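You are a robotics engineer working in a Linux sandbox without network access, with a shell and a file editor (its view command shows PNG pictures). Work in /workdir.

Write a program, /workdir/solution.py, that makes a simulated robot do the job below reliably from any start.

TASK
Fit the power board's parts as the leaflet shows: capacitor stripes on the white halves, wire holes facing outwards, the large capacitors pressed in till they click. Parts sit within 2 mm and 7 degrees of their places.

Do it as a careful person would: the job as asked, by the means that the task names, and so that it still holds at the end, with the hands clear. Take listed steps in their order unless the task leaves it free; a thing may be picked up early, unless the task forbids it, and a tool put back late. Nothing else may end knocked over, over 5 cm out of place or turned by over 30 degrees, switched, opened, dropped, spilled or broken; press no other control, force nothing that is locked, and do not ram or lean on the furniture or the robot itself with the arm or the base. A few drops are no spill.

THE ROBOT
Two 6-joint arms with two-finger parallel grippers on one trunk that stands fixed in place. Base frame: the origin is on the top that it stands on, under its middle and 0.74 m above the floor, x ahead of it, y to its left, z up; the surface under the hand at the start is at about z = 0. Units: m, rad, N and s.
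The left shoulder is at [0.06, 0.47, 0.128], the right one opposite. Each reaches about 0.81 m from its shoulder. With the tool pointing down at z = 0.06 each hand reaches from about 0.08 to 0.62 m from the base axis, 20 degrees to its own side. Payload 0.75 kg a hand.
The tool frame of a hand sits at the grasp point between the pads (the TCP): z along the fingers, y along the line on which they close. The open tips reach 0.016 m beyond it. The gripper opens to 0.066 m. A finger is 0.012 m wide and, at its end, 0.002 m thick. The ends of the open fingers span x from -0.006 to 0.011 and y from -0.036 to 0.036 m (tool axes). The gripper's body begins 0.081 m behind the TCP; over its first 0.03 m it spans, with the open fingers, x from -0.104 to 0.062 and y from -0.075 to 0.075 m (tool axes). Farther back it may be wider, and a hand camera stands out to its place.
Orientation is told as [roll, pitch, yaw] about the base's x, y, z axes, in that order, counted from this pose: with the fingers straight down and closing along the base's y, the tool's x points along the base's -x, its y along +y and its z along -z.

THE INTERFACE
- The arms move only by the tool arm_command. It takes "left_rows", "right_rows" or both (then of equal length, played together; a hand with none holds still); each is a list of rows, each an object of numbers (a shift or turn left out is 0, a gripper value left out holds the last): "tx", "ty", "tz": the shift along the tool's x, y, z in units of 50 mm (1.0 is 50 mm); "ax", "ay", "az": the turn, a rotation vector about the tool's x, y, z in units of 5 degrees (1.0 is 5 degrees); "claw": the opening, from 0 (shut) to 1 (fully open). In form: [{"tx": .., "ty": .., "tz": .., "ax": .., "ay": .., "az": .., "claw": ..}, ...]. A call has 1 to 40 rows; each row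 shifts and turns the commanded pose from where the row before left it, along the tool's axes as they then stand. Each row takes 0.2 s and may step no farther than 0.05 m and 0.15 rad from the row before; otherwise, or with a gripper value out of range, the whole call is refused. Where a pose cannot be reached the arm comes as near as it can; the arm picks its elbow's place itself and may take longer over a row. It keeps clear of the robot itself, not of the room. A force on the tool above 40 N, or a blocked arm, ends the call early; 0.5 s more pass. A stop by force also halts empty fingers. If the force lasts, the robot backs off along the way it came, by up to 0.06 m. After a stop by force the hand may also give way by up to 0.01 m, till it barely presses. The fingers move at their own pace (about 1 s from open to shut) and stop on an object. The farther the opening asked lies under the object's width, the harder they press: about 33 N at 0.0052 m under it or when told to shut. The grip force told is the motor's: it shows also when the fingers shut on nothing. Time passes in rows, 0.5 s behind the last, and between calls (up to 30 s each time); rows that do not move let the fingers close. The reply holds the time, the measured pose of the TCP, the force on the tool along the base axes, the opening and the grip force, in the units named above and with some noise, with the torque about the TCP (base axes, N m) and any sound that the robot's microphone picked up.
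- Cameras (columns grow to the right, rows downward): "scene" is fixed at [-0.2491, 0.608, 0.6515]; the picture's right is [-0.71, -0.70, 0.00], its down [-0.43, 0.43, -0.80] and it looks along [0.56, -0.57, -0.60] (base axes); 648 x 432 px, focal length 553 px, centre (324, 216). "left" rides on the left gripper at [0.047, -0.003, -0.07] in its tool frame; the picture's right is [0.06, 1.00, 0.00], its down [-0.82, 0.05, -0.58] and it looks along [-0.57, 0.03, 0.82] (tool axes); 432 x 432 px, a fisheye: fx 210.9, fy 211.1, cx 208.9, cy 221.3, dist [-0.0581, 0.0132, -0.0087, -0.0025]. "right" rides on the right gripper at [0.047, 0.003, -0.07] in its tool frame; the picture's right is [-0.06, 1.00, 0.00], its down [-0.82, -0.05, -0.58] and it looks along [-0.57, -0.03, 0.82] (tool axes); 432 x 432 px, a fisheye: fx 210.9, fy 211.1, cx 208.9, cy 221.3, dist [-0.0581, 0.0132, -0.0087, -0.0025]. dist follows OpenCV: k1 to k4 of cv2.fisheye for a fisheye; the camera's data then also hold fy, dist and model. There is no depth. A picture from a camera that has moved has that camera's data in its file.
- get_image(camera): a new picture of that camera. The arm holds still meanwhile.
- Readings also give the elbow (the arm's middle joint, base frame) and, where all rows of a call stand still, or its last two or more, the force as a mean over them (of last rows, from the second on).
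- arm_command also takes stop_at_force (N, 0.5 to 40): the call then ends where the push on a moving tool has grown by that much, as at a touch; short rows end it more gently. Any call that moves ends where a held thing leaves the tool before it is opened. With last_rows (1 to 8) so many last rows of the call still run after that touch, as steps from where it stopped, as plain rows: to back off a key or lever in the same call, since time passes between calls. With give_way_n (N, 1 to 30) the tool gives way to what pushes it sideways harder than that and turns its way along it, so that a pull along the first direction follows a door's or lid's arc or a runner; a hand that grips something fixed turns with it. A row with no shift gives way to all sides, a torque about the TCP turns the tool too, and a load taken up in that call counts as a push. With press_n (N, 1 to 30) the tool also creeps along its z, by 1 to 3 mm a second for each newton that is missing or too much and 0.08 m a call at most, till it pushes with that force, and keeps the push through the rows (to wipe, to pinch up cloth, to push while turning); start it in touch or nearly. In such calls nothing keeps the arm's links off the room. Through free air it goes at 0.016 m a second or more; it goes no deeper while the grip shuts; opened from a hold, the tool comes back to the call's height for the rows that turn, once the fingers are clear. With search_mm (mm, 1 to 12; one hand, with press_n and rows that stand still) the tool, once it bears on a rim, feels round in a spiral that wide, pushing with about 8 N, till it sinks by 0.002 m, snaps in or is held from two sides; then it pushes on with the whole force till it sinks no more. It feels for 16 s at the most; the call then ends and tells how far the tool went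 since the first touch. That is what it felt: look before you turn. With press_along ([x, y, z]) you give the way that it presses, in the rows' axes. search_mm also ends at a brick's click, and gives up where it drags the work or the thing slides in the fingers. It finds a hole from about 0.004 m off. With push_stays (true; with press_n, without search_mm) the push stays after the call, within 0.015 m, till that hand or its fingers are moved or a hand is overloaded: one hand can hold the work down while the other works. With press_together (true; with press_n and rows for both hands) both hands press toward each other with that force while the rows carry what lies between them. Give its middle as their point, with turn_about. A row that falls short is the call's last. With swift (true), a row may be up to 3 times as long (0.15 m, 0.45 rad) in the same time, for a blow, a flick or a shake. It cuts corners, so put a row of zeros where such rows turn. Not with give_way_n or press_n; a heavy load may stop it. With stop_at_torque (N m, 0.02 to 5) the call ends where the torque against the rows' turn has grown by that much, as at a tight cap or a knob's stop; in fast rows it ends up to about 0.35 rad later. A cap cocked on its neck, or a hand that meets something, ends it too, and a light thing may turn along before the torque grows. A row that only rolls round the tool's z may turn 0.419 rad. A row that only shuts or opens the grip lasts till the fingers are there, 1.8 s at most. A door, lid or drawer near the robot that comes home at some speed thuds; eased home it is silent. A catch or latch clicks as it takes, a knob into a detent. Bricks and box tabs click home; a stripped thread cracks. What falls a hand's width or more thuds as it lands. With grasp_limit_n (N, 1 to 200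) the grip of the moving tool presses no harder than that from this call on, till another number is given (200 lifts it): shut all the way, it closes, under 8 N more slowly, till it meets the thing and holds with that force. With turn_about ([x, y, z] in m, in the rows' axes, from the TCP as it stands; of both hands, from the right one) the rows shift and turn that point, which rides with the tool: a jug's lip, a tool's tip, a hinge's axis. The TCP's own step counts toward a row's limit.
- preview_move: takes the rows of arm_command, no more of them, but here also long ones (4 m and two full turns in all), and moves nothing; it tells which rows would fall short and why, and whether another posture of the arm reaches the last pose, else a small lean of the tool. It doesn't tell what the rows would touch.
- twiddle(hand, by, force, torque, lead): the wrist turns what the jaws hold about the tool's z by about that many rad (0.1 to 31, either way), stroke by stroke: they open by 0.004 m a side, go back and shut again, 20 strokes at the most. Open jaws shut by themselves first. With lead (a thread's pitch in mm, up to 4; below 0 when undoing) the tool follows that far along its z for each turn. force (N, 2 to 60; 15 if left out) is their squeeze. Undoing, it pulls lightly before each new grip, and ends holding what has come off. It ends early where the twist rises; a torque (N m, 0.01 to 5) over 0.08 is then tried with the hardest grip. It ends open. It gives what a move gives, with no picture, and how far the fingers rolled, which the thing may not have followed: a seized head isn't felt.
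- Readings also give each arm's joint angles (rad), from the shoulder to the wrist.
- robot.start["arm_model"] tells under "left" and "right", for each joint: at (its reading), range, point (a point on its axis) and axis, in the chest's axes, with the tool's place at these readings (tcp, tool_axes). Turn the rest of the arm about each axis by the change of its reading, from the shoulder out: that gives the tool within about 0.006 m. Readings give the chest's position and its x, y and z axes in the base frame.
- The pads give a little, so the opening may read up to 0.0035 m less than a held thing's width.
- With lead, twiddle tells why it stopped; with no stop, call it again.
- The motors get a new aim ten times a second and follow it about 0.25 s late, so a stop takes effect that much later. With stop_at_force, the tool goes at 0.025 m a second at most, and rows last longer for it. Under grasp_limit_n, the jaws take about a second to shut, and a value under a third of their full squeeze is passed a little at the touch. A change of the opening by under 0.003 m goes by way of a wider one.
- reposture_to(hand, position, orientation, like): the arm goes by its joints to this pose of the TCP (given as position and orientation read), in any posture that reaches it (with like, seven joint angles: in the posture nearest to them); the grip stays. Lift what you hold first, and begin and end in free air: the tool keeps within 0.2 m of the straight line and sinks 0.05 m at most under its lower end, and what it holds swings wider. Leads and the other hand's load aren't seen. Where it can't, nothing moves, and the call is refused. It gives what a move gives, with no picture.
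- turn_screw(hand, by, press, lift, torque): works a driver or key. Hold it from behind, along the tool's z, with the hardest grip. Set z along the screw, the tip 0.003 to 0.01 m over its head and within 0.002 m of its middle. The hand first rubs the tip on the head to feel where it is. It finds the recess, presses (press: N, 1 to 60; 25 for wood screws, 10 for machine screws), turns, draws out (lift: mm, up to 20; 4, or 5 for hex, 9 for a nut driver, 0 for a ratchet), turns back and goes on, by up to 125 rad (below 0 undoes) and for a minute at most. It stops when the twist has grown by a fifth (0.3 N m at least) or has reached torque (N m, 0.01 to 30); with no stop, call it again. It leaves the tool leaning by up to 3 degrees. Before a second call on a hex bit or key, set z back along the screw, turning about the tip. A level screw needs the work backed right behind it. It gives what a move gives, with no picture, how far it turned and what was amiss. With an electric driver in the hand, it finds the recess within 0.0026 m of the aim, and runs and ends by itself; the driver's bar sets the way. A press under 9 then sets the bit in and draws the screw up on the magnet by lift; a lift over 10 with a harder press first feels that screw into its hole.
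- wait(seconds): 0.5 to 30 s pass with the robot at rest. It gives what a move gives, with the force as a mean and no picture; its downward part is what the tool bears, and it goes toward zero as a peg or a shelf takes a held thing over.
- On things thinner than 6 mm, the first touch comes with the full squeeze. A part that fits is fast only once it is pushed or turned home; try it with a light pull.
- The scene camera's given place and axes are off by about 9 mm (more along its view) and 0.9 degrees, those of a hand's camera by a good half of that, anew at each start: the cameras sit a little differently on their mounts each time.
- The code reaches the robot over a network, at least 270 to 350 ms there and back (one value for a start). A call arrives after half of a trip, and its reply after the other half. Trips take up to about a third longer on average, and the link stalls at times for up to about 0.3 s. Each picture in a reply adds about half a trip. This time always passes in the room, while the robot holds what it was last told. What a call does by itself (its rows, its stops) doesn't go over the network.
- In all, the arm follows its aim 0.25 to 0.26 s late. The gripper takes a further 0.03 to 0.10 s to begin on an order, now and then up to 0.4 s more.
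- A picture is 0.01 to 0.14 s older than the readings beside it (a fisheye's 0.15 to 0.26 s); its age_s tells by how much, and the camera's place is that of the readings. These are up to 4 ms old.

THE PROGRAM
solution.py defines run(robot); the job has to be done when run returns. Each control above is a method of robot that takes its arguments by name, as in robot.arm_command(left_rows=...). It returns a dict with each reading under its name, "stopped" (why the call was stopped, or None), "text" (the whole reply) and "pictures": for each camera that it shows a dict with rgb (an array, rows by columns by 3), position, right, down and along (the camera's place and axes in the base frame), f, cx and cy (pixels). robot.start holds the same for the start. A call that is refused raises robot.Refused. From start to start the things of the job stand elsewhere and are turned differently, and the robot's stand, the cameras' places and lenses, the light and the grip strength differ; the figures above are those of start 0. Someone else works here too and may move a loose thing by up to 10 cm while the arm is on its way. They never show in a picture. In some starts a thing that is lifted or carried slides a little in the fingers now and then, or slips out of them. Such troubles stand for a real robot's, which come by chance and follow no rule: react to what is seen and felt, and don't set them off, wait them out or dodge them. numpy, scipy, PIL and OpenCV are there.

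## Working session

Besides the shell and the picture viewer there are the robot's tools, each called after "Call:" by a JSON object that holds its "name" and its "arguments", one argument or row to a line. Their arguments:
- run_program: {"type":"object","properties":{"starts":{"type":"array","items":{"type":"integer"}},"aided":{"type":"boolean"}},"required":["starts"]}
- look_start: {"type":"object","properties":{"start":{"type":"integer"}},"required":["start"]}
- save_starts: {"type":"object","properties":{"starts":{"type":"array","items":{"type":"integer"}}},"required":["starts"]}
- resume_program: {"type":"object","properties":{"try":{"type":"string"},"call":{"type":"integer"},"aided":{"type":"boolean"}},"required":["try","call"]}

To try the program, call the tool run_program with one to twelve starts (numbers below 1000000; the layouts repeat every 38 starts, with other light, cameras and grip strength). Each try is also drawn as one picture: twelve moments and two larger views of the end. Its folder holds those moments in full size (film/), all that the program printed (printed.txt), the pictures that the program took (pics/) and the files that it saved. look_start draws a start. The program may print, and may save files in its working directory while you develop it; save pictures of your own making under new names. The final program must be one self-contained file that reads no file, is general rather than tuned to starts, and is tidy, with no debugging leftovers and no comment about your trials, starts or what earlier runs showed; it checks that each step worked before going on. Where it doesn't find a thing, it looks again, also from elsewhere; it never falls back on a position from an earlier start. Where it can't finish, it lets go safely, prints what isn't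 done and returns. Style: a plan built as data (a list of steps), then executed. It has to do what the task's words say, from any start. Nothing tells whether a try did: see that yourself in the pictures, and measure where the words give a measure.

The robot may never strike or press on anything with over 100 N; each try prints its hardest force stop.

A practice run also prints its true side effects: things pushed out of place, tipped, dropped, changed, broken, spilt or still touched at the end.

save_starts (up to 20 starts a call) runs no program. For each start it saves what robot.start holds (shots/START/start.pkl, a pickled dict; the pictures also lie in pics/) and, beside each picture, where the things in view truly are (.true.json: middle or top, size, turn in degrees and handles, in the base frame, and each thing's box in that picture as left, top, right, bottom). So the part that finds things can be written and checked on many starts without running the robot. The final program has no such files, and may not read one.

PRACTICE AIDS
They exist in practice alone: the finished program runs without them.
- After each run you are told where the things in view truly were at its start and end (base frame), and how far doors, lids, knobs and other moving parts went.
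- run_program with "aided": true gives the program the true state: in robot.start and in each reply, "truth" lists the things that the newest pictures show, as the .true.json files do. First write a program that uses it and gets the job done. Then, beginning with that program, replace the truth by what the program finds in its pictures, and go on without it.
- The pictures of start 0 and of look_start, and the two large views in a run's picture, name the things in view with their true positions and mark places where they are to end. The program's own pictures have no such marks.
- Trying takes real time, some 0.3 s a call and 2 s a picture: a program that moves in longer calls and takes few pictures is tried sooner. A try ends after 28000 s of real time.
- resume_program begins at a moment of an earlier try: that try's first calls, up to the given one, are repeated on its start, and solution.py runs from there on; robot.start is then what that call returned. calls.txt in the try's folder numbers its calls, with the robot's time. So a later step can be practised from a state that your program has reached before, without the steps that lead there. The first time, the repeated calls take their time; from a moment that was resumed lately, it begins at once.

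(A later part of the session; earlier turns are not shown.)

```bash
cd /workdir; for s in 4 80 118 156; do echo "=== $s"; grep -v -E "STOPPED|support|calibr|== find|spot|end cpu" runs/034_start$s/trace.txt | cut -c1-170; done
```

```text
=== 4
 115  before heat [ 274. -236.   28.] y6 t0 narr [ 343. -220.    6.] y-84 t0
 122  examined heat sink 1.00 -> heat sink [ 277. -236.   31.] t0 foot 6.1 0.49 true [ 274. -236.   28.] t0
 122  #### VARIANT C14/-5
 140  closed r(0,0,h14) width 34.8/34.8
 153  touch [ 440.3 -191.7   18.9] F [-5.5, 7.9, 7.1]
 156    0 rot [ 1. -0.  0.] d [-0.9  1.   1.5] w-0.2 F [ 3.  6. -1.] M0.16
 156    5 rot [ 1. -4. -0.] d [-1.4 -0.3  3.7] w0.3 F [ 4.  4. -8.] M0.70
 158    9 rot [ 1. -9. -1.] d [-2.3 -1.7  4.9] w1.6 F [ 5.  4. -4.] M1.38
 158    14 rot [  2. -13.  -2.] d [-3.8 -2.8  6.3] w1.3 F [ 4.  3. -6.] M0.95
 160    18 rot [  3. -19.   0.] d [-5.8  2.1 11.3] w0.3 F [ 1.  3. -6.] M0.55
 161    23 rot [  3. -23.   0.] d [-7.9  2.  14.2] w0.0 F [ 2.  4. -1.] M0.81
 162    28 rot [  4. -28.   1.] d [-9.   2.3 16.2] w0.0 F [-1.  3. -1.] M0.43
 163    32 rot [  5. -33.   0.] d [-9.4  3.4 16.7] w0.3 F [1. 1. 5.] M0.72
 164    37 rot [  5. -38.   1.] d [-11.5   4.1  17.6] w0.3 F [-0.  6.  2.] M0.54
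 165    41 rot [  5. -42.   1.] d [-12.8   3.3  17.8] w0.3 F [-1.  0.  5.] M0.58
 166    46 rot [  5. -47.   1.] d [-15.1   3.7  18.3] w0.3 F [-3. -2. 11.] M0.90
 166  stroke heat [ 260. -234.   51.] y7 t43 narr [ 324. -218.   83.] y-83 t43
 169    up rot [  6. -49.   2.] d [-10.5   7.4  33.5] w-0.2 F [ 1. -0. -8.] M0.56
 169  pulled heat [ 264. -230.   67.] y6 t49 narr [ 327. -218.  104.] y-92 t49
 181  free False 0.57/0.78/0.98 block [(100, 51), (110, 51)] opening 34.6 34.6
 190  tip 0 True at -0 z-5.1 w -0.2 0.6 0.0 0.0 0.3 0.3 0.6 0.0 F 10 33 13 17 17 12 12 13 M0.76
 190  RESULT C14/-5 False
 200  before heat [ 274. -245.   28.] y2 t0 narr [ 344. -233.    6.] y-88 t0
 208  examined heat sink 1.00 -> heat sink [ 277. -245.   31.] t0 foot 5.8 0.56 true [ 274. -245.   28.] t0
 208  #### VARIANT C10/-5
 223  closed r(0,0,h12) width 34.8/34.8
 227    0 rot [-1. -0. -1.] d [-0.6 -1.2 -1.9] w0.3 F [1. 3. 5.] M0.24
 228    5 rot [-0. -4. -1.] d [-2.5 -2.2 -1.4] w0.0 F [7. 4. 5.] M0.82
 229    9 rot [-0. -8. -2.] d [-4.7 -3.3  1. ] w0.6 F [5. 4. 8.] M0.61
 230    14 rot [  0. -13.  -2.] d [-6.2 -3.3  3.4] w1.1 F [ 4.  2. 12.] M0.73
 231    18 rot [  0. -18.  -2.] d [-9.  -2.6  6.6] w1.3 F [ 1. -2. 19.] M1.21
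 232    23 rot [  1. -22.  -2.] d [-11.9  -1.1   9.6] w1.3 F [ 0.  0. 18.] M0.82
 233    28 rot [  1. -26.  -2.] d [-14.2   0.5  12.1] w1.6 F [-2. -1. 28.] M2.05
 237  trouble the right arm was stopped: stopped in row 1 (right hand): the force on the tool passed its
 237  stroke heat [ 260. -251.   44.] y-1 t22 narr [ 332. -243.   49.] y-91 t22
 245  free False 0.52/0.64/0.43 block [(56, 25), (62, 26)] opening 35.1 35.4
 251  tip 0 True at -0 z-2.8 w 0.6 0.3 0.3 0.6 -0.2 F 16 20 12 12 15 M0.67
 251  RESULT C10/-5 False
=== 80
 116  before heat [ 274. -236.   28.] y6 t0
 124  examined heat sink 1.00 -> heat sink [ 276. -236.   30.] t0 foot 5.2 0.41 true [ 274. -236.   28.] t0
 124  #### VARIANT C14/-5
 142  closed r(0,0,h14) width 34.8/34.8
 154  touch [ 440.2 -192.2   18.8] F [-4.1, 6.8, 7.0]
 157    0 rot [ 1. -0. -0.] d [-0.3  0.2  0.1] w-0.3 F [ 3.  3. -4.] M0.44
 158    5 rot [ 1. -5. -0.] d [-0.8 -0.9  1.1] w0.2 F [ 5.  5. -7.] M0.76
 159    9 rot [ 2. -9. -1.] d [-2.7 -1.4  2.6] w1.3 F [ 4.  3. -6.] M0.92
 160    14 rot [  3. -15.  -1.] d [-3.9  0.1  6.2] w0.9 F [ 1.  3. -0.] M0.88
 161    18 rot [  3. -19.   0.] d [-6.5  1.1  9.6] w0.6 F [1. 4. 1.] M0.81
 162    23 rot [  4. -24.   0.] d [-7.8  1.5 12.7] w0.0 F [-0.  4.  2.] M0.53
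 163    28 rot [  4. -29.   1.] d [-8.9  2.1 14.3] w0.0 F [ 2.  4. -4.] M0.53
 164    32 rot [  5. -34.   0.] d [-9.8  2.  15.1] w0.0 F [-0.  1.  8.] M0.66
 165    37 rot [  5. -38.   1.] d [-11.7   2.1  16.4] w0.6 F [-2. -1.  7.] M0.84
 166    41 rot [  6. -43.   1.] d [-14.3   3.   17.7] w0.9 F [-6. -2. 11.] M1.12
 168    46 rot [  6. -48.   2.] d [-17.5   5.5  19.1] w1.2 F [-12.  -6.  22.] M1.87
 168  stroke heat [ 258. -235.   51.] y7 t40 narr [ 324. -218.   79.] y-83 t40
 170    up rot [  7. -50.   4.] d [-11.9  10.8  34.1] w-0.3 F [-2.  0. -7.] M0.39
 170  pulled heat [ 264. -232.   66.] y9 t48 narr [ 326. -216.  102.] y-87 t48
 183  free False 0.32/0.51/0.83 block [(94, 47), (101, 47)] opening 34.3 34.2
 188  tip 0 True at 44 z32.1 w -0.3 -0.6 -0.3 -0.3 F 16 -2 1 3 M0.60
 188  RESULT C14/-5 False
 200  before heat [ 288. -243.   28.] y-3 t0
 208  examined heat sink 1.00 -> heat sink [ 290. -244.   30.] t0 foot 5.1 0.38 true [ 288. -243.   28.] t0
 208  #### VARIANT C10/-5
 225  closed r(0,0,h12) width 34.8/34.8
 228    0 rot [-0.  0. -0.] d [-0.7 -0.6 -1.2] w-0.1 F [-1. -3. -0.] M0.19
 229    5 rot [-0. -4. -1.] d [-1.7 -1.3 -1.5] w0.2 F [5. 5. 6.] M0.83
 230    9 rot [-0. -8. -2.] d [-3.9 -2.4  1.2] w0.7 F [6. 4. 8.] M0.92
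 231    14 rot [ -1. -13.  -2.] d [-5.7 -2.4  3.9] w1.1 F [ 5.  2. 15.] M1.27
 232    18 rot [ -0. -17.  -2.] d [-8.1 -1.7  7. ] w1.2 F [ 2.  1. 16.] M0.86
 233    23 rot [ -0. -22.  -2.] d [-10.8  -1.    9.9] w1.2 F [ 2. -1. 21.] M1.52
 234    28 rot [ -1. -26.  -2.] d [-13.1   0.7  12.5] w1.6 F [-4. -5. 36.] M1.94
 238  trouble the right arm was stopped: stopped in row 1 (right hand): the force on the tool passed its
 238  stroke heat [ 274. -244.   44.] y-5 t22 narr [ 345. -241.   49.] y-95 t22
 244  free True 0.54/0.58/0.58 block [(58, 26), (66, 30)] opening 35.6 34.6
 244  RESULT C10/-5 True
=== 118
 118  before heat [ 274. -236.   28.] y6 t0
 126  examined heat sink 1.00 -> heat sink [ 276. -235.   31.] t0 foot 5.7 0.46 true [ 274. -236.   28.] t0
 126  #### VARIANT C14/3
 145  closed r(0,0,h14) width 34.6/34.8
 158  touch [ 439.3 -192.4   18.7] F [-0.2, -0.4, 5.3]
 161    0 rot [-0.  1.  0.] d [-0.3 -0.   1. ] w0.4 F [-3. -1.  5.] M0.19
 162    5 rot [ 0. -3. -0.] d [-0.9 -0.4 -0.5] w0.9 F [6. 4. 2.] M0.63
 163    9 rot [ 0. -8. -0.] d [-1.2 -2.1  0.4] w2.1 F [11. 10. -6.] M1.32
 164    14 rot [  1. -13.  -1.] d [-1.2 -4.1  2.7] w4.3 F [10.  4.  0.] M1.13
 165    18 rot [  1. -17.  -1.] d [-1.7 -4.7  3.8] w6.2 F [12.  8. -3.] M1.19
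 166    23 rot [  2. -22.  -2.] d [-2.7 -6.1  6.3] w8.1 F [10.  1.  5.] M1.11
 166  stroke heat [ 274. -235.   28.] y6 t0 narr [ 342. -219.    6.] y-84 t0
 169    up rot [  2. -22.  -0.] d [-2.5 -5.6 13.9] w6.7 F [  4.   3. -18.] M0.91
 169  pulled heat [ 275. -235.   31.] y7 t5 narr [ 342. -219.    8.] y-83 t5
 179  RESULT C14/3 False
 184  TROUBLE the right arm was stopped: stopped in row 5 (right hand): the held thing left the tool; the commande
 184  == recover cpu 16
 196  before heat [ 288. -230.   28.] y6 t0
 204  examined heat sink 1.00 -> heat sink [ 290. -230.   31.] t0 foot 5.6 0.46 true [ 288. -230.   28.] t0
 204  #### VARIANT C10/0
 222  closed r(0,0,h12) width 34.8/34.8
 235  touch [ 455.4 -184.1   11.6] F [-6.9, 11.6, 4.5]
 238    0 rot [-0. -0. -0.] d [-0.6 -0.9 -1.1] w-0.2 F [ 4.  4. -6.] M0.43
 239    5 rot [ 1. -4. -0.] d [-1.8 -1.5  0.5] w-0.2 F [ 3.  4. -3.] M0.57
 240    9 rot [ 1. -9. -1.] d [-3.2 -1.1  2.2] w0.0 F [2. 2. 4.] M0.83
 241    14 rot [  2. -14.  -1.] d [-4.7 -0.6  4.1] w0.7 F [2. 2. 3.] M0.55
 242    18 rot [  2. -18.  -1.] d [-6.7 -0.1  7.1] w1.2 F [ 3.  4. -2.] M0.88
 243    23 rot [  3. -23.  -1.] d [-9.2  0.3 10.4] w1.2 F [-2.  2.  8.] M1.12
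 244    28 rot [  4. -27.  -0.] d [-11.6   2.   13.4] w0.5 F [-2.  2.  6.] M0.57
 245    32 rot [  4. -32.  -0.] d [-14.2   3.2  15.5] w1.0 F [-6. -2. 20.] M1.50
 246    37 rot [  5. -36.   0.] d [-17.2   4.5  17.6] w1.4 F [-10.  -6.  24.] M1.94
 248    41 rot [  6. -42.   2.] d [-18.7   8.7  20.9] w-2.9 F [-6. -2. 24.] M0.91
 251  trouble the right arm was stopped: stopped in row 2 (right hand): the held thing left the tool; th
 251  stroke heat [ 295. -244.   28.] y4 t0
 255    up rot [  4. -43.   3.] d [-13.    2.5  27.4] w-34.8 F [ 0.  0. -3.] M0.15
 255  pulled heat [ 295. -245.   28.] y4 t0 narr [ 361. -230.    6.] y-86 t0
 264  free True 0.71/0.53/0.35 block [None, None] opening 0.0 0.0
 264  RESULT C10/0 True
=== 156
 119  before heat [ 274. -236.   28.] y6 t0
 126  examined heat sink 1.00 -> heat sink [ 276. -236.   31.] t0 foot 6.0 0.45 true [ 274. -236.   28.] t0
 126  #### VARIANT C14/-5
 144  closed r(0,0,h14) width 34.8/34.8
 157  touch [ 439.  -191.2   18.1] F [-4.0, 2.9, 7.5]
 160    0 rot [0. 0. 0.] d [-1.   0.5  0.3] w0.2 F [ 4.  4. -4.] M0.12
 161    5 rot [ 1. -4. -1.] d [-0.9 -0.6  1.9] w0.4 F [ 5.  4. -5.] M0.56
 162    9 rot [ 1. -9. -1.] d [-1.8 -1.3  4. ] w1.5 F [ 4.  4. -5.] M0.65
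 163    14 rot [  2. -14.  -1.] d [-3.5 -0.5  7.1] w1.7 F [ 3.  5. -5.] M0.57
 164    18 rot [  3. -19.   0.] d [-5.6  0.8 10.7] w1.3 F [ 3.  4. -3.] M0.75
 165    23 rot [  3. -23.   0.] d [-7.   1.  13.2] w1.1 F [ 4.  5. -3.] M0.70
 166    28 rot [  4. -28.   0.] d [-9.1  1.  15.4] w1.3 F [ 1.  5. -1.] M0.43
 167    32 rot [  4. -33.   1.] d [-10.    1.6  16.3] w1.5 F [1. 0. 2.] M0.80
 168    37 rot [  4. -37.   0.] d [-12.1   1.2  16.7] w1.5 F [ 1. -1.  3.] M0.62
 170    41 rot [  5. -42.   1.] d [-12.8   1.   16.4] w1.7 F [0. 0. 5.] M0.55
 171    46 rot [  5. -47.   1.] d [-14.5   1.4  16.9] w1.7 F [-3. -1.  8.] M0.83
 171  stroke heat [ 262. -240.   50.] y7 t40 narr [ 329. -223.   78.] y-83 t40
 174    up rot [  5. -49.   3.] d [-8.7  6.  33.8] w0.8 F [ 1.  1. -6.] M0.48
 174  pulled heat [ 268. -235.   67.] y7 t46 narr [ 332. -220.  102.] y-87 t46
 186  free False 0.38/0.56/0.94 block [(97, 49), (105, 48)] opening 34.8 35.0
 196  tip 0 True at -1 z-5.7 w 0.2 0.4 0.8 0.6 0.2 1.3 1.5 0.2 F 9 25 15 17 11 11 11 16 M0.66
 196  RESULT C14/-5 False
 202  before heat [ 271. -246.   28.] y4 t0 narr [ 340. -231.    6.] y-86 t0
 213  examined heat sink 1.00 -> heat sink [ 274. -246.   30.] t0 foot 5.6 0.48 true [ 271. -246.   28.] t0
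 213  #### VARIANT C10/-5
 228  closed r(0,0,h12) width 35.0/34.8
 231    0 rot [0. 0. 0.] d [-0.9 -0.1 -0.6] w0.0 F [0. 1. 0.] M0.25
 232    5 rot [ 0. -4. -1.] d [-2.5 -2.1 -1.5] w0.6 F [4. 4. 4.] M0.44
 233    9 rot [ 0. -8. -1.] d [-3.9 -3.6  0.3] w1.7 F [7. 5. 4.] M0.50
 235    14 rot [  1. -13.  -1.] d [-6.5 -4.6  3.6] w1.5 F [ 6. -1. 12.] M0.91
 236    18 rot [  2. -17.  -2.] d [-9.  -3.8  6.7] w1.5 F [ 0. -1. 23.] M1.57
 237    23 rot [  2. -22.  -2.] d [-10.5  -3.5   9.4] w2.0 F [ 1. -4. 24.] M1.37
 238    28 rot [  3. -26.  -2.] d [-10.1  -1.9  11.2] w4.8 F [ 1. -1. 31.] M1.77
 239    32 rot [  3. -31.  -2.] d [-10.9  -1.   13.1] w6.8 F [ 1. -2. 27.] M1.42
 240    37 rot [  4. -35.  -2.] d [-12.4  -0.4  15.3] w8.3 F [ 3. -2. 28.] M1.14
 240  stroke heat [ 263. -251.   39.] y2 t15 narr [ 334. -240.   36.] y-88 t15
 248  RESULT C10/-5 False
 252  TROUBLE the right arm was stopped: stopped in row 1 (right hand): the held thing left the tool; the commande
 252  == recover cpu 24
```

```bash
cd /workdir; ls; ls src dev; wc -l src/*; diff -r src bak/src_0100 && echo same; cat dev/ed.py; cat dev/build.py
```

```text
__pycache__
bak
dev
pics
runs
shots
solution.py
src
start0
tmp
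dev:
b1.py
b2.py
base.py
build.py
cam.py
cols.py
d1.py
dims.py
dry.py
dry2.py
dry3.py
dry4.py
dry5.py
dry6.py
dry7.py
e1.py
e2.py
e3.py
e4.py
e5.py
e6.py
e7.py
e8.py
e9.py
ed.py
eq.py
f1.py
f2.py
g0.py
g1.py
g2.py
g3.py
g4.py
g5.py
g6.py
h1.py
h2.py
h3.py
hooks.py
j1.py
j2.py
j3.py
j4.py
j5.py
k1.py
k2.py
k3.py
k4.py
k5.py
k6.py
k7.py
kin.py
lib.py
m1.py
m2.py
m3.py
m4.py
m5.py
m6.py
m7.py
m8.py
mk.sh
p1.py
p2.py
p3.py
p4.py
p5.py
p6.py
p7.py
pre.py
q1.py
q2.py
q3.py
q4.py
q5.py
q6.py
rec.py
s1.py
s2.py
s3.py
s4.py
s5.py
sheet.py
sv.py
sv2.py
sv3.py
sv4.py
sv5.py
sv6.py
sv7.py
sv8.py
t.py
t1.py
t2.py
t3.py
t4.py
t5.py
t6.py
t7.py
t8.py
t9.py
u1.py
u2.py
u3.py
v1.py
v2.py
v3.py
v4.py
v5.py
v6.py
v7.py
v8.py
w1.py
w10.py
w2.py
w3.py
w4.py
w5.py
w6.py
w7.py
w8.py
w9.py
x1.py
x2.py
x3.py
xh.py

src:
10_geometry.py
15_solids.py
20_view.py
30_kinematics.py
35_arm.py
37_travel.py
40_board.py
41_pattern.py
45_models.py
46_kinds.py
47_fit.py
50_survey.py
60_cell.py
62_bench.py
65_grasps.py
70_handling.py
72_blocks.py
75_fitting.py
80_job.py
   106 src/10_geometry.py
    90 src/15_solids.py
   116 src/20_view.py
   135 src/30_kinematics.py
   202 src/35_arm.py
    59 src/37_travel.py
   189 src/40_board.py
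    46 src/41_pattern.py
   238 src/45_models.py
    66 src/46_kinds.py
   279 src/47_fit.py
   225 src/50_survey.py
   118 src/60_cell.py
   197 src/62_bench.py
   175 src/65_grasps.py
   249 src/70_handling.py
   193 src/72_blocks.py
   155 src/75_fitting.py
   149 src/80_job.py
  2987 total
same
def edit(p, *pairs):
    p='/workdir/'+p; s=open(p).read()
    for a,b in pairs:
        assert s.count(a)==1,(p,a[:80],s.count(a)); s=s.replace(a,b)
    open(p,'w').write(s)
def between(p, a, b, new):
    p='/workdir/'+p; s=open(p).read(); assert s.count(a)==1,(a,s.count(a)); i=s.index(a); j=s.index(b,i) if b else len(s)
    open(p,'w').write(s[:i]+new+s[j:])
import glob,re,sys
s=''.join(open(f).read() for f in sorted(glob.glob('/workdir/src/*.py')))
s=re.sub(r'\n+(# -{20,} )',r'\n\n\n\1',s); s=re.sub(r'\n{4,}','\n\n\n',s); s=re.sub(r'(# -{20,} .*)\n+',r'\1\n\n',s)
open(sys.argv[1],'w').write(s.rstrip()+'\n')
```

```bash
cd /workdir; cat src/80_job.py
```

```text
# ---------------------------------------------------------------- the job

class Job(Fitter):
    """The steps of the plan, and what to do when one of them fails."""

    def __init__(self, robot):
        super().__init__(robot)
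        self.places = [Place(*entry) for entry in LEAFLET]
        self.mishaps = (Trouble, robot.Refused, ValueError, IndexError, cv2.error)

    def take(self, part, goals=()):
        """Gets a loose part into a hand, or else moves it to where that can be done."""
        if block := self.block_under(part):
            return self.pull_out(part, block)
        route = Route(self, part, goals)
        holds = goals and route.find() or route.starts()
        return self.pick(holds[0], part, route.spin) if holds else self.shove(part)

    def make_room(self, part):
        """Looks at a part's nearest neighbour, and takes it away if it is really there."""
        gaps = {other: other.solids().gap(part.solids()) for other in self.parts if other.loose and other is not part}
        for other in sorted((other for other in gaps if gaps[other] < Solids.FAR), key=gaps.get):
            with suppress(Cramped):
                found = self.examine(other)
                return found and self.take(found)
        raise Trouble(f"there is no way to get at the {part.kind.name}")

    def advance(self, place):
        """Makes the next move that brings a part to a place."""
        part, goals = self.held(*self.arms), place.poses(self.board)
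        if part and (part.kind.name != place.name or part.troubles > 3):
            return self.put_down(part)
        if self.board_in_doubt:
            return self.find_board()
        if self.blocks_in_doubt and not part:
            return self.survey()
        if place.part:
            return self.confirm(place)
        if not part:
            part = self.locate(place.name, sum(other.name == place.name and not other.part for other in self.places))
            try:
                return self.take(part, goals)
            except Cramped:
                return self.make_room(part)
        route = Route(self, part, goals)
        holds = route.find()
        if not part.measured and (len(holds) < 2 or part.troubles):
            return self.inspect(part)
        if len(holds) > 1:
            return self.hand_over(holds[1], part, route.spin)
        if not holds:
            return self.put_down(part)
        return self.insert(part, place, route.placing(part.holder, holds[0].grasp)[1])

    def fit(self, place):
        for _ in range(16):
            if place.done:
                return
            self.advance(place)
        raise Trouble(f"no headway with {place}")

    def review(self):
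        """Looks over the whole board from several sides, and again at any part that does not seem to sit well."""
        views = []
        for x in (-0.06, 0.0, 0.06):
            point, pair = moved(self.board, (x, 0, 0.015)), []
            for _ in range(2):
                pair += filter(None, [self.look_at(self.nearest_arm(point), point, 0.16, pair)])
            views += pair
        self.track_board(views[-1])
        for place in self.places:
            if place.part:
                place.done = sits_well(self.seating(place, best_views(views, place.part.centre, 4)))

    def draw_back(self):
        """Frees both hands and takes them out of the way."""
        if part := self.held(*self.arms):
            self.put_down(part)
        for arm in self.arms:
            self.park(arm)

    def recover(self):
        """Gets the hands clear after a trouble, and looks for a part that has slipped out."""
        part, lost = self.held(*self.arms), False
        if part:
            part.troubles, part.measured = part.troubles + 1, False
            lost = part.holder.opening < part.width - 0.004
        if lost:
            part.pose, part.holder = self.where(part), None
            part.pose = shift(z=-part.foot) @ part.pose
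        for arm in sorted(self.arms, key=lambda arm: bool(self.held(arm))):
            if clearance(arm, arm.at, self.carried(arm), self.scenery() + self.body(self.other(arm))) < 0.012:
                with suppress(Trouble):
                    if self.held(arm):
                        arm.move([LIFTED @ arm.here()])
                    else:
                        self.let_go(arm, arm.opening + 0.006)
        for arm in self.arms:
            self.park(arm)
        if lost:
            self.search(part.kind.name, part.centre)

    def attempt(self, step):
        """Does a step, again and again if it fails. Tells whether it was done."""
        tries = step.tries
        while tries > 0:
            try:
                step.action(*step.arguments)
                return True
            except self.mishaps as mishap:
                print(f"{step.title}: {mishap}")
                tries -= getattr(mishap, "tries", 1)
                with suppress(*self.mishaps):
                    self.recover()
        return False


@dataclass
class Step:
    """A step of the plan. Without one that is vital, those after it make no sense."""
    title: str
    action: Callable
    arguments: tuple = ()
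    tries: int = 3
    vital: bool = False


def make_plan(job):
    return [
        Step("find the board and calibrate the arms", job.calibrate, vital=True),
        Step("find the parts", job.survey, vital=True),
        *(Step(f"fit {place}", job.fit, (place,), tries=8) for place in job.places),
        Step("look over the board", job.review),
        *(Step(f"make sure of {place}", job.fit, (place,), tries=3) for place in job.places),
    ]


def run(robot):
    job = Job(robot)
    try:
        for step in make_plan(job):
            if not job.attempt(step) and step.vital:
                break
    finally:
        job.attempt(Step("draw the hands back", job.draw_back))
        undone = [str(place) for place in job.places if not place.done]
        print("Not done: " + "; ".join(undone) if undone else "All parts are fitted.")
```

```bash
cd /workdir; cat src/50_survey.py
```

```text
# ---------------------------------------------------------------- finding things on the table

BLOCK_TOP = 0.012
FAINT, SURE = 0.03, 0.22
HALF_TURNS = np.array([AXES, rz(np.pi), rx(np.pi), ry(np.pi)])
SPINS = np.array([flip @ spin for flip in HALF_TURNS[::2] for spin in ROUND])
FLAT = np.array([spin @ R for R in (AXES, rx(np.pi), *(r(a * DEG) for r in (rx, ry) for a in (90, -90)))
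                 for spin in ROUND])
ASLANT = np.array([heading @ ry(tilt * DEG) @ spin
                   for spin in ROUND[:12:2] for tilt in (20, 45, 70, 90) for heading in ROUND[::2]])
HOLDER = (box((-120, 120), (-72, 72), (-22, 0.5))
          + box((-120, -98), (-72, 72), (0, 6)) + box((98, 120), (-72, 72), (0, 6)))
STAND = prism(rectangle((0, 195), (-211, 211), 0), rectangle((128, 195), (-211, 211), 267))

# The colours by which the parts stand out from the table.
DARK = ["buzzer", "choke", "heat sink", "large capacitor"]
SIGNS = {
    ("yellow",): ["film capacitor"],
    ("sky",): ["screw terminal"],
    ("blue",): ["transformer"],
    ("purple",): ["small capacitor"],
    ("bright",): ["power relay"],
    ("black", "copper"): DARK,
}


def alike(name):
    """The kinds that have the same colour as this one."""
    return next(names for names in SIGNS.values() if name in names)


def speck(point):
    return box((0, 1), (0, 1), (7, 8)).at(shift(*point[:2]))


def disc(radius, step, axes=(0, 1)):
    """Shifts that fill a disc in the plane of two axes."""
    steps = np.arange(-round(radius / step), round(radius / step) + 1) * step
    return np.array([(a, b) for a in steps for b in steps if np.hypot(a, b) < radius + step / 2]) @ AXES[list(axes)]


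def fit_resting(kind, glimpses, centre, floors):
    """The likeliest pose of a part that lies, stands or leans near a point."""
    R = FLAT[np.r_[0, 24, 96:120]] if kind.round else FLAT
    upright = R[R[:, 2, 2] > 0.9]
    sunk = [floor for floor in floors if floor > 0]
    heights = [floor + kind.lowest(R) for floor in floors]
    heights += [np.full(len(upright), floor + kind.middle[2]) for floor in sunk]
    R, heights = np.vstack([R] * len(floors) + [upright] * len(sunk)), np.concatenate(heights)
    flat = Fits(kind, glimpses, R, centre * [1, 1, 0] + heights[:, None] * UP, [0.02, 0.02, 0.5, 0.01, 0.01, 0.0007])
    flat.bonus = -20.0 * (R[:, 2, 2] < -0.9)
    flat.scan(disc(0.012, 0.002), 30).draw(3, 2).scan(disc(0.0045, 0.0015), 20).draw(2, 1.5).rank(1.5, 6)
    if kind.round:
        flat.vary(ROUND).draw(3, 2).rank(1.5, 10)
    flat.shake(4, 0.08, 0.0015).draw(2, 1.5, 1.2, 1).rank(1, 8)
    if flat.share[0] < -0.03:
        return flat
    R = ASLANT[:36] if kind.round else ASLANT
    heights = min(floors) + kind.lowest(R)
    aslant = Fits(kind, glimpses, R, centre * [1, 1, 0] + heights[:, None] * UP, [0.5, 0.5, 0.5, 0.01, 0.01, 0.004])
    aslant.scan(disc(0.012, 0.002), 30).draw(5, 3, 2).scan(disc(0.0045, 0.0015), 20).draw(3, 2).rank(1.8, 3)
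    aslant.vary(SPINS if kind.round else CUBE)
    aslant.bonus = -40.0 * (aslant.R[:, 2, 2] < -0.3)
    aslant.draw(3, 2).rank(1.5, 6).shake(5, 0.08, 0.002).draw(2.5, 1.5, 1.2, 1).rank(1, 8)
    return aslant if aslant.score[0] > 1.12 * abs(flat.score[0]) + 5 else flat


def fit_held(kind, glimpses, guess):
    """The likeliest pose of a part between the pads, in the tool's frame. It may have slid, or be reversed."""
    swings = np.array([ry(angle * DEG) @ guess[:3, :3] for angle in (0, -12, 12, -25, 25, -45, 45, 90)])
    fits = Fits(kind, glimpses, swings, moved(guess, kind.middle) * [1, 0, 1], [0.1, 0.2, 0.1, 0.005, 0.0007, 0.006])
    fits.vary(HALF_TURNS[::2] if kind.round else HALF_TURNS).shake(2, 0, 0)
    fits.strayed[:, 6:9] = np.random.default_rng(0).normal(size=(len(fits.R), 3)) * 0.0015
    fits.scan(disc(0.008, 0.002, (0, 2)), 24).draw(6, 4, 3, 2).rank(1.8, 2)
    for ways in (SPINS[::2], ROUND) if kind.round else (HALF_TURNS, HALF_TURNS[:2]):
        fits.vary(ways).draw(4, 3, 2).rank(1.5, 3)
        fits.shake(14, 0.07, (0.001, 0.001, 0.0035)).draw(5, 3, 2, 1.5).rank(1.2, 2)
    return fits.shake(8, 0.04, (0.0005, 0.0005, 0.0015)).draw(3, 2, 1.5, 1.2, 1, 0.8).rank(1, 4)


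class Mosaic:
    """The table from above, put together from pictures on a level plane."""

    STEP = 0.0025
    XS, YS = np.arange(-0.08, 0.7, STEP), np.arange(-0.68, 0.58, STEP)

    def __init__(self, views, height):
        self.points = np.stack(np.broadcast_arrays(self.XS[:, None], self.YS, height), -1)
        self.views = views
        colours, weights = np.zeros(self.points.shape), np.zeros(self.points.shape[:2])
        for view in views:
            near = np.linalg.norm(self.points - view.pose[:3, 3], axis=-1) < 0.42
            points = self.points[near]
            weight = view.worth(points)
            colours[near] += weight[:, None] * sample(view.rgb.astype(np.float32), view.pixels(points)) / view.grey
            weights[near] += weight
        self.seen = weights > 0.1
        colours = np.where(self.seen[..., None], colours / np.maximum(weights, 0.1)[..., None], 1)
        self.tint = tints(140 * colours, np.full(3, 140.0)).astype(np.float32)

    def blocks(self, colour):
        """The pose and half sizes (mm) of each big rectangle of a colour."""
        mask = cv2.morphologyEx((likeness(self.tint, colour) > 0.5).astype(np.uint8), cv2.MORPH_OPEN, np.ones((5, 5)))
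        mask = cv2.morphologyEx(mask, cv2.MORPH_CLOSE, np.ones((3, 3)))
        for outline in cv2.findContours(mask, cv2.RETR_EXTERNAL, cv2.CHAIN_APPROX_SIMPLE)[0]:
            if cv2.contourArea(outline) * self.STEP ** 2 > 0.006:
                (x, y), sizes, angle = cv2.minAreaRect(np.ascontiguousarray(outline[..., ::-1]))
                middle = (self.XS[0] + x * self.STEP, self.YS[0] + y * self.STEP, 0)
                yield pose(rz(angle * DEG), middle), np.array(sizes) * self.STEP / MM / 2 + 1

    def stands(self):
        """The poses of the leaflets' stands, found by the edges of their pale feet."""
        light = cv2.GaussianBlur(self.tint[..., 0], (0, 0), 1)
        pale = cv2.dilate(light * (abs(self.tint[..., 1]) < 0.12), np.ones((7, 7))) > 0.12
        seen = cv2.erode(self.seen.astype(np.float32), np.ones((5, 5)))
        dy, dx = (np.clip(g, -0.05, 0.05) * seen * pale for g in slopes(light))
        yaws, scores = np.arange(-6, 6.1, 0.5) * DEG, []
        for yaw in yaws:
            front, sides = np.zeros((2, 181, 181), np.float32)
            corners = np.array([(0.12, -0.21, 0), (0, -0.21, 0), (0, 0.21, 0), (0.12, 0.21, 0)]) @ rz(yaw).T
            ends = np.rint(corners[:, 1::-1] / self.STEP + 90).astype(int).tolist()
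            for kernel, i, value in ((sides, 0, 1), (front, 1, 1), (sides, 2, -1)):
                cv2.line(kernel, ends[i], ends[i + 1], value)
            scores.append(sum(cv2.filter2D(g, -1, k, borderType=cv2.BORDER_CONSTANT)
                              for g, k in ((dx, front), (dy, sides))))
        scores = np.array(scores) * ((self.XS > 0.42) & (self.XS < 0.62))[:, None]
        while scores.max() > 2:
            k, i, j = np.unravel_index(scores.argmax(), scores.shape)
            yield pose(rz(yaws[k]), (self.XS[i], self.YS[j], 0))
            scores[..., abs(self.YS - self.YS[j]) < 0.48] = 0

    def sign(self, colours):
        """How much each place looks like one of these colours. All that isn't pink amid pink counts as black."""
        signs = [likeness(self.tint, colour) for colour in colours]
        if "black" in colours:
            pink = cv2.GaussianBlur(likeness(self.tint, "pink"), (0, 0), 0.7)
            signs.append(cv2.morphologyEx(pink, cv2.MORPH_BLACKHAT, np.ones((15, 15))))
        return cv2.morphologyEx(np.max(signs, 0), cv2.MORPH_TOPHAT, np.ones((27, 27)))

    def oddness(self):
        """How much each place differs from its surroundings, whatever its colour."""
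        total, weights, small = 0, 0.1, np.ones((3, 3))
        for view in self.views:
            rgb, weight = sample(view.rgb, view.pixels(self.points)), np.sqrt(view.worth(self.points))
            tint = tints(rgb, view.grey)
            unlike = np.linalg.norm((tint - tints(cv2.medianBlur(rgb, 25), view.grey)) / (0.35, 0.15, 0.15), axis=-1)
            odd = cv2.morphologyEx(np.minimum(unlike, 1) * (1 - likeness(tint, "pink")), cv2.MORPH_OPEN, small)
            total, weights = total + weight * odd, weights + weight
        return cv2.morphologyEx(total / weights, cv2.MORPH_OPEN, small)

    def peaks(self, sign):
        """The points at which a sign is strong, and stronger than round about."""
        sign = cv2.GaussianBlur(sign, (0, 0), 2)
        return self.points[(sign == cv2.dilate(sign, np.ones((11, 11)))) & (sign > 0.4)]


def find_fixtures(views):
    """The parts' blocks, and the solid things on which no part of this job lies."""
    mosaic = Mosaic(views, BLOCK_TOP)
    blocks = together(box((-a, a), (-b, b), (0, 12)).at(M) for M, (a, b) in mosaic.blocks("pink"))
    foreign = together(STAND.at(M) for M in Mosaic(views, 0.003).stands())
    for M, (a, b) in mosaic.blocks("steel blue"):
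        foreign += (box((-a, a), (-b, b), (0, 12)) + box((12 - a, a - 12), (12 - b, b - 12), (0, 42))).at(M)
    return blocks, foreign


def best_views(views, point, count):
    """Good pictures of a point that look from different sides."""
    worth = np.array([view.worth(point[None])[0] for view in views])
    sights = unit(np.array([point - view.pose[:3, 3] for view in views]))
    chosen = []
    while len(chosen) < count and worth.max() > 0.5:
        chosen.append(views[worth.argmax()])
        worth = worth * np.minimum(np.arccos(np.minimum(sights @ sights[worth.argmax()], 1)) / 0.5, 1) ** 2
    return chosen


def likelihood(fits):
    """How sure the best guess is. A shadow has a dark part's colour, but lacks its edges."""
    return fits.share[0] * (min(fits.outlined[0] / 0.55, 1) if fits.kind.name in DARK else 1)


def identify(views, point, names, floors, blockers=Solids()):
    """The part near a point: the likeliest of these kinds, with the odds of each."""
    lenience = 2 if floors == [BOARD_TOP] else 1
    glimpses = [Glimpse(view, point, 0.046, MM, blockers=blockers, lenience=lenience) for view in views]
    options = [fit_resting(KINDS[name], glimpses, point, floors) for name in names]
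    best = max(options, key=lambda fits: fits.score[0] * fits.outlined[0] ** 2)
    part = Part(best.kind, best.pose())
    part.odds = {fits.kind.name: likelihood(fits) * (1 if fits is best else 0.7) for fits in options}
    return part


def find_parts(views, wanted, floors_at, solid):
    """All that may be one of the wanted parts (a count for each kind).

    If too few show by their colours, all odd spots are tried. floors_at tells the heights on which a part may lie
    at a point. No part reaches into what is solid.
    """
    def options_at(points, names):
        sights = ((best_views(views, point, 3), point) for point in points if names and floors_at(point))
        parts = (identify(chosen, point, names, floors_at(point)) for chosen, point in sights if chosen)
        return [part for part in parts if part.certainty > FAINT and floors_at(part.centre)
                and column(4, (-1, 1)).at(shift(*part.centre)).gap(solid) > 0]

    def distinct(options):
        kept = []
        for part in sorted(options, key=lambda part: -part.certainty * np.sqrt(part.kind.radius)):
            if part.solids().gap(together(other.solids() for other in kept)) > -0.004:
                kept.append(part)
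        return kept

    low, high = Mosaic(views, 0.014), Mosaic(views, 0.027)
    found = distinct(part for colours, names in SIGNS.items() for part in options_at(
        low.peaks(np.maximum(low.sign(colours), high.sign(colours))), [name for name in names if name in wanted]))
    clear = [part for part in found if part.certainty > SURE]
    missing = [name for name, count in wanted.items() if sum(part.kind.name == name for part in clear) < count]
    taken = together(part.solids() for part in clear)
    odd = [point for point in low.peaks(low.oddness()) if taken.gap(speck(point)) > 0.008] if missing else []
    found = distinct(found + options_at(odd, missing))
    least = {name: 0.55 * sorted([0.0] * 9 + [part.odds.get(name, 0) for part in found])[-max(count, 1)]
             for name, count in wanted.items()}
    return [part for part in found if any(odds > least[name] for name, odds in part.odds.items())]
```

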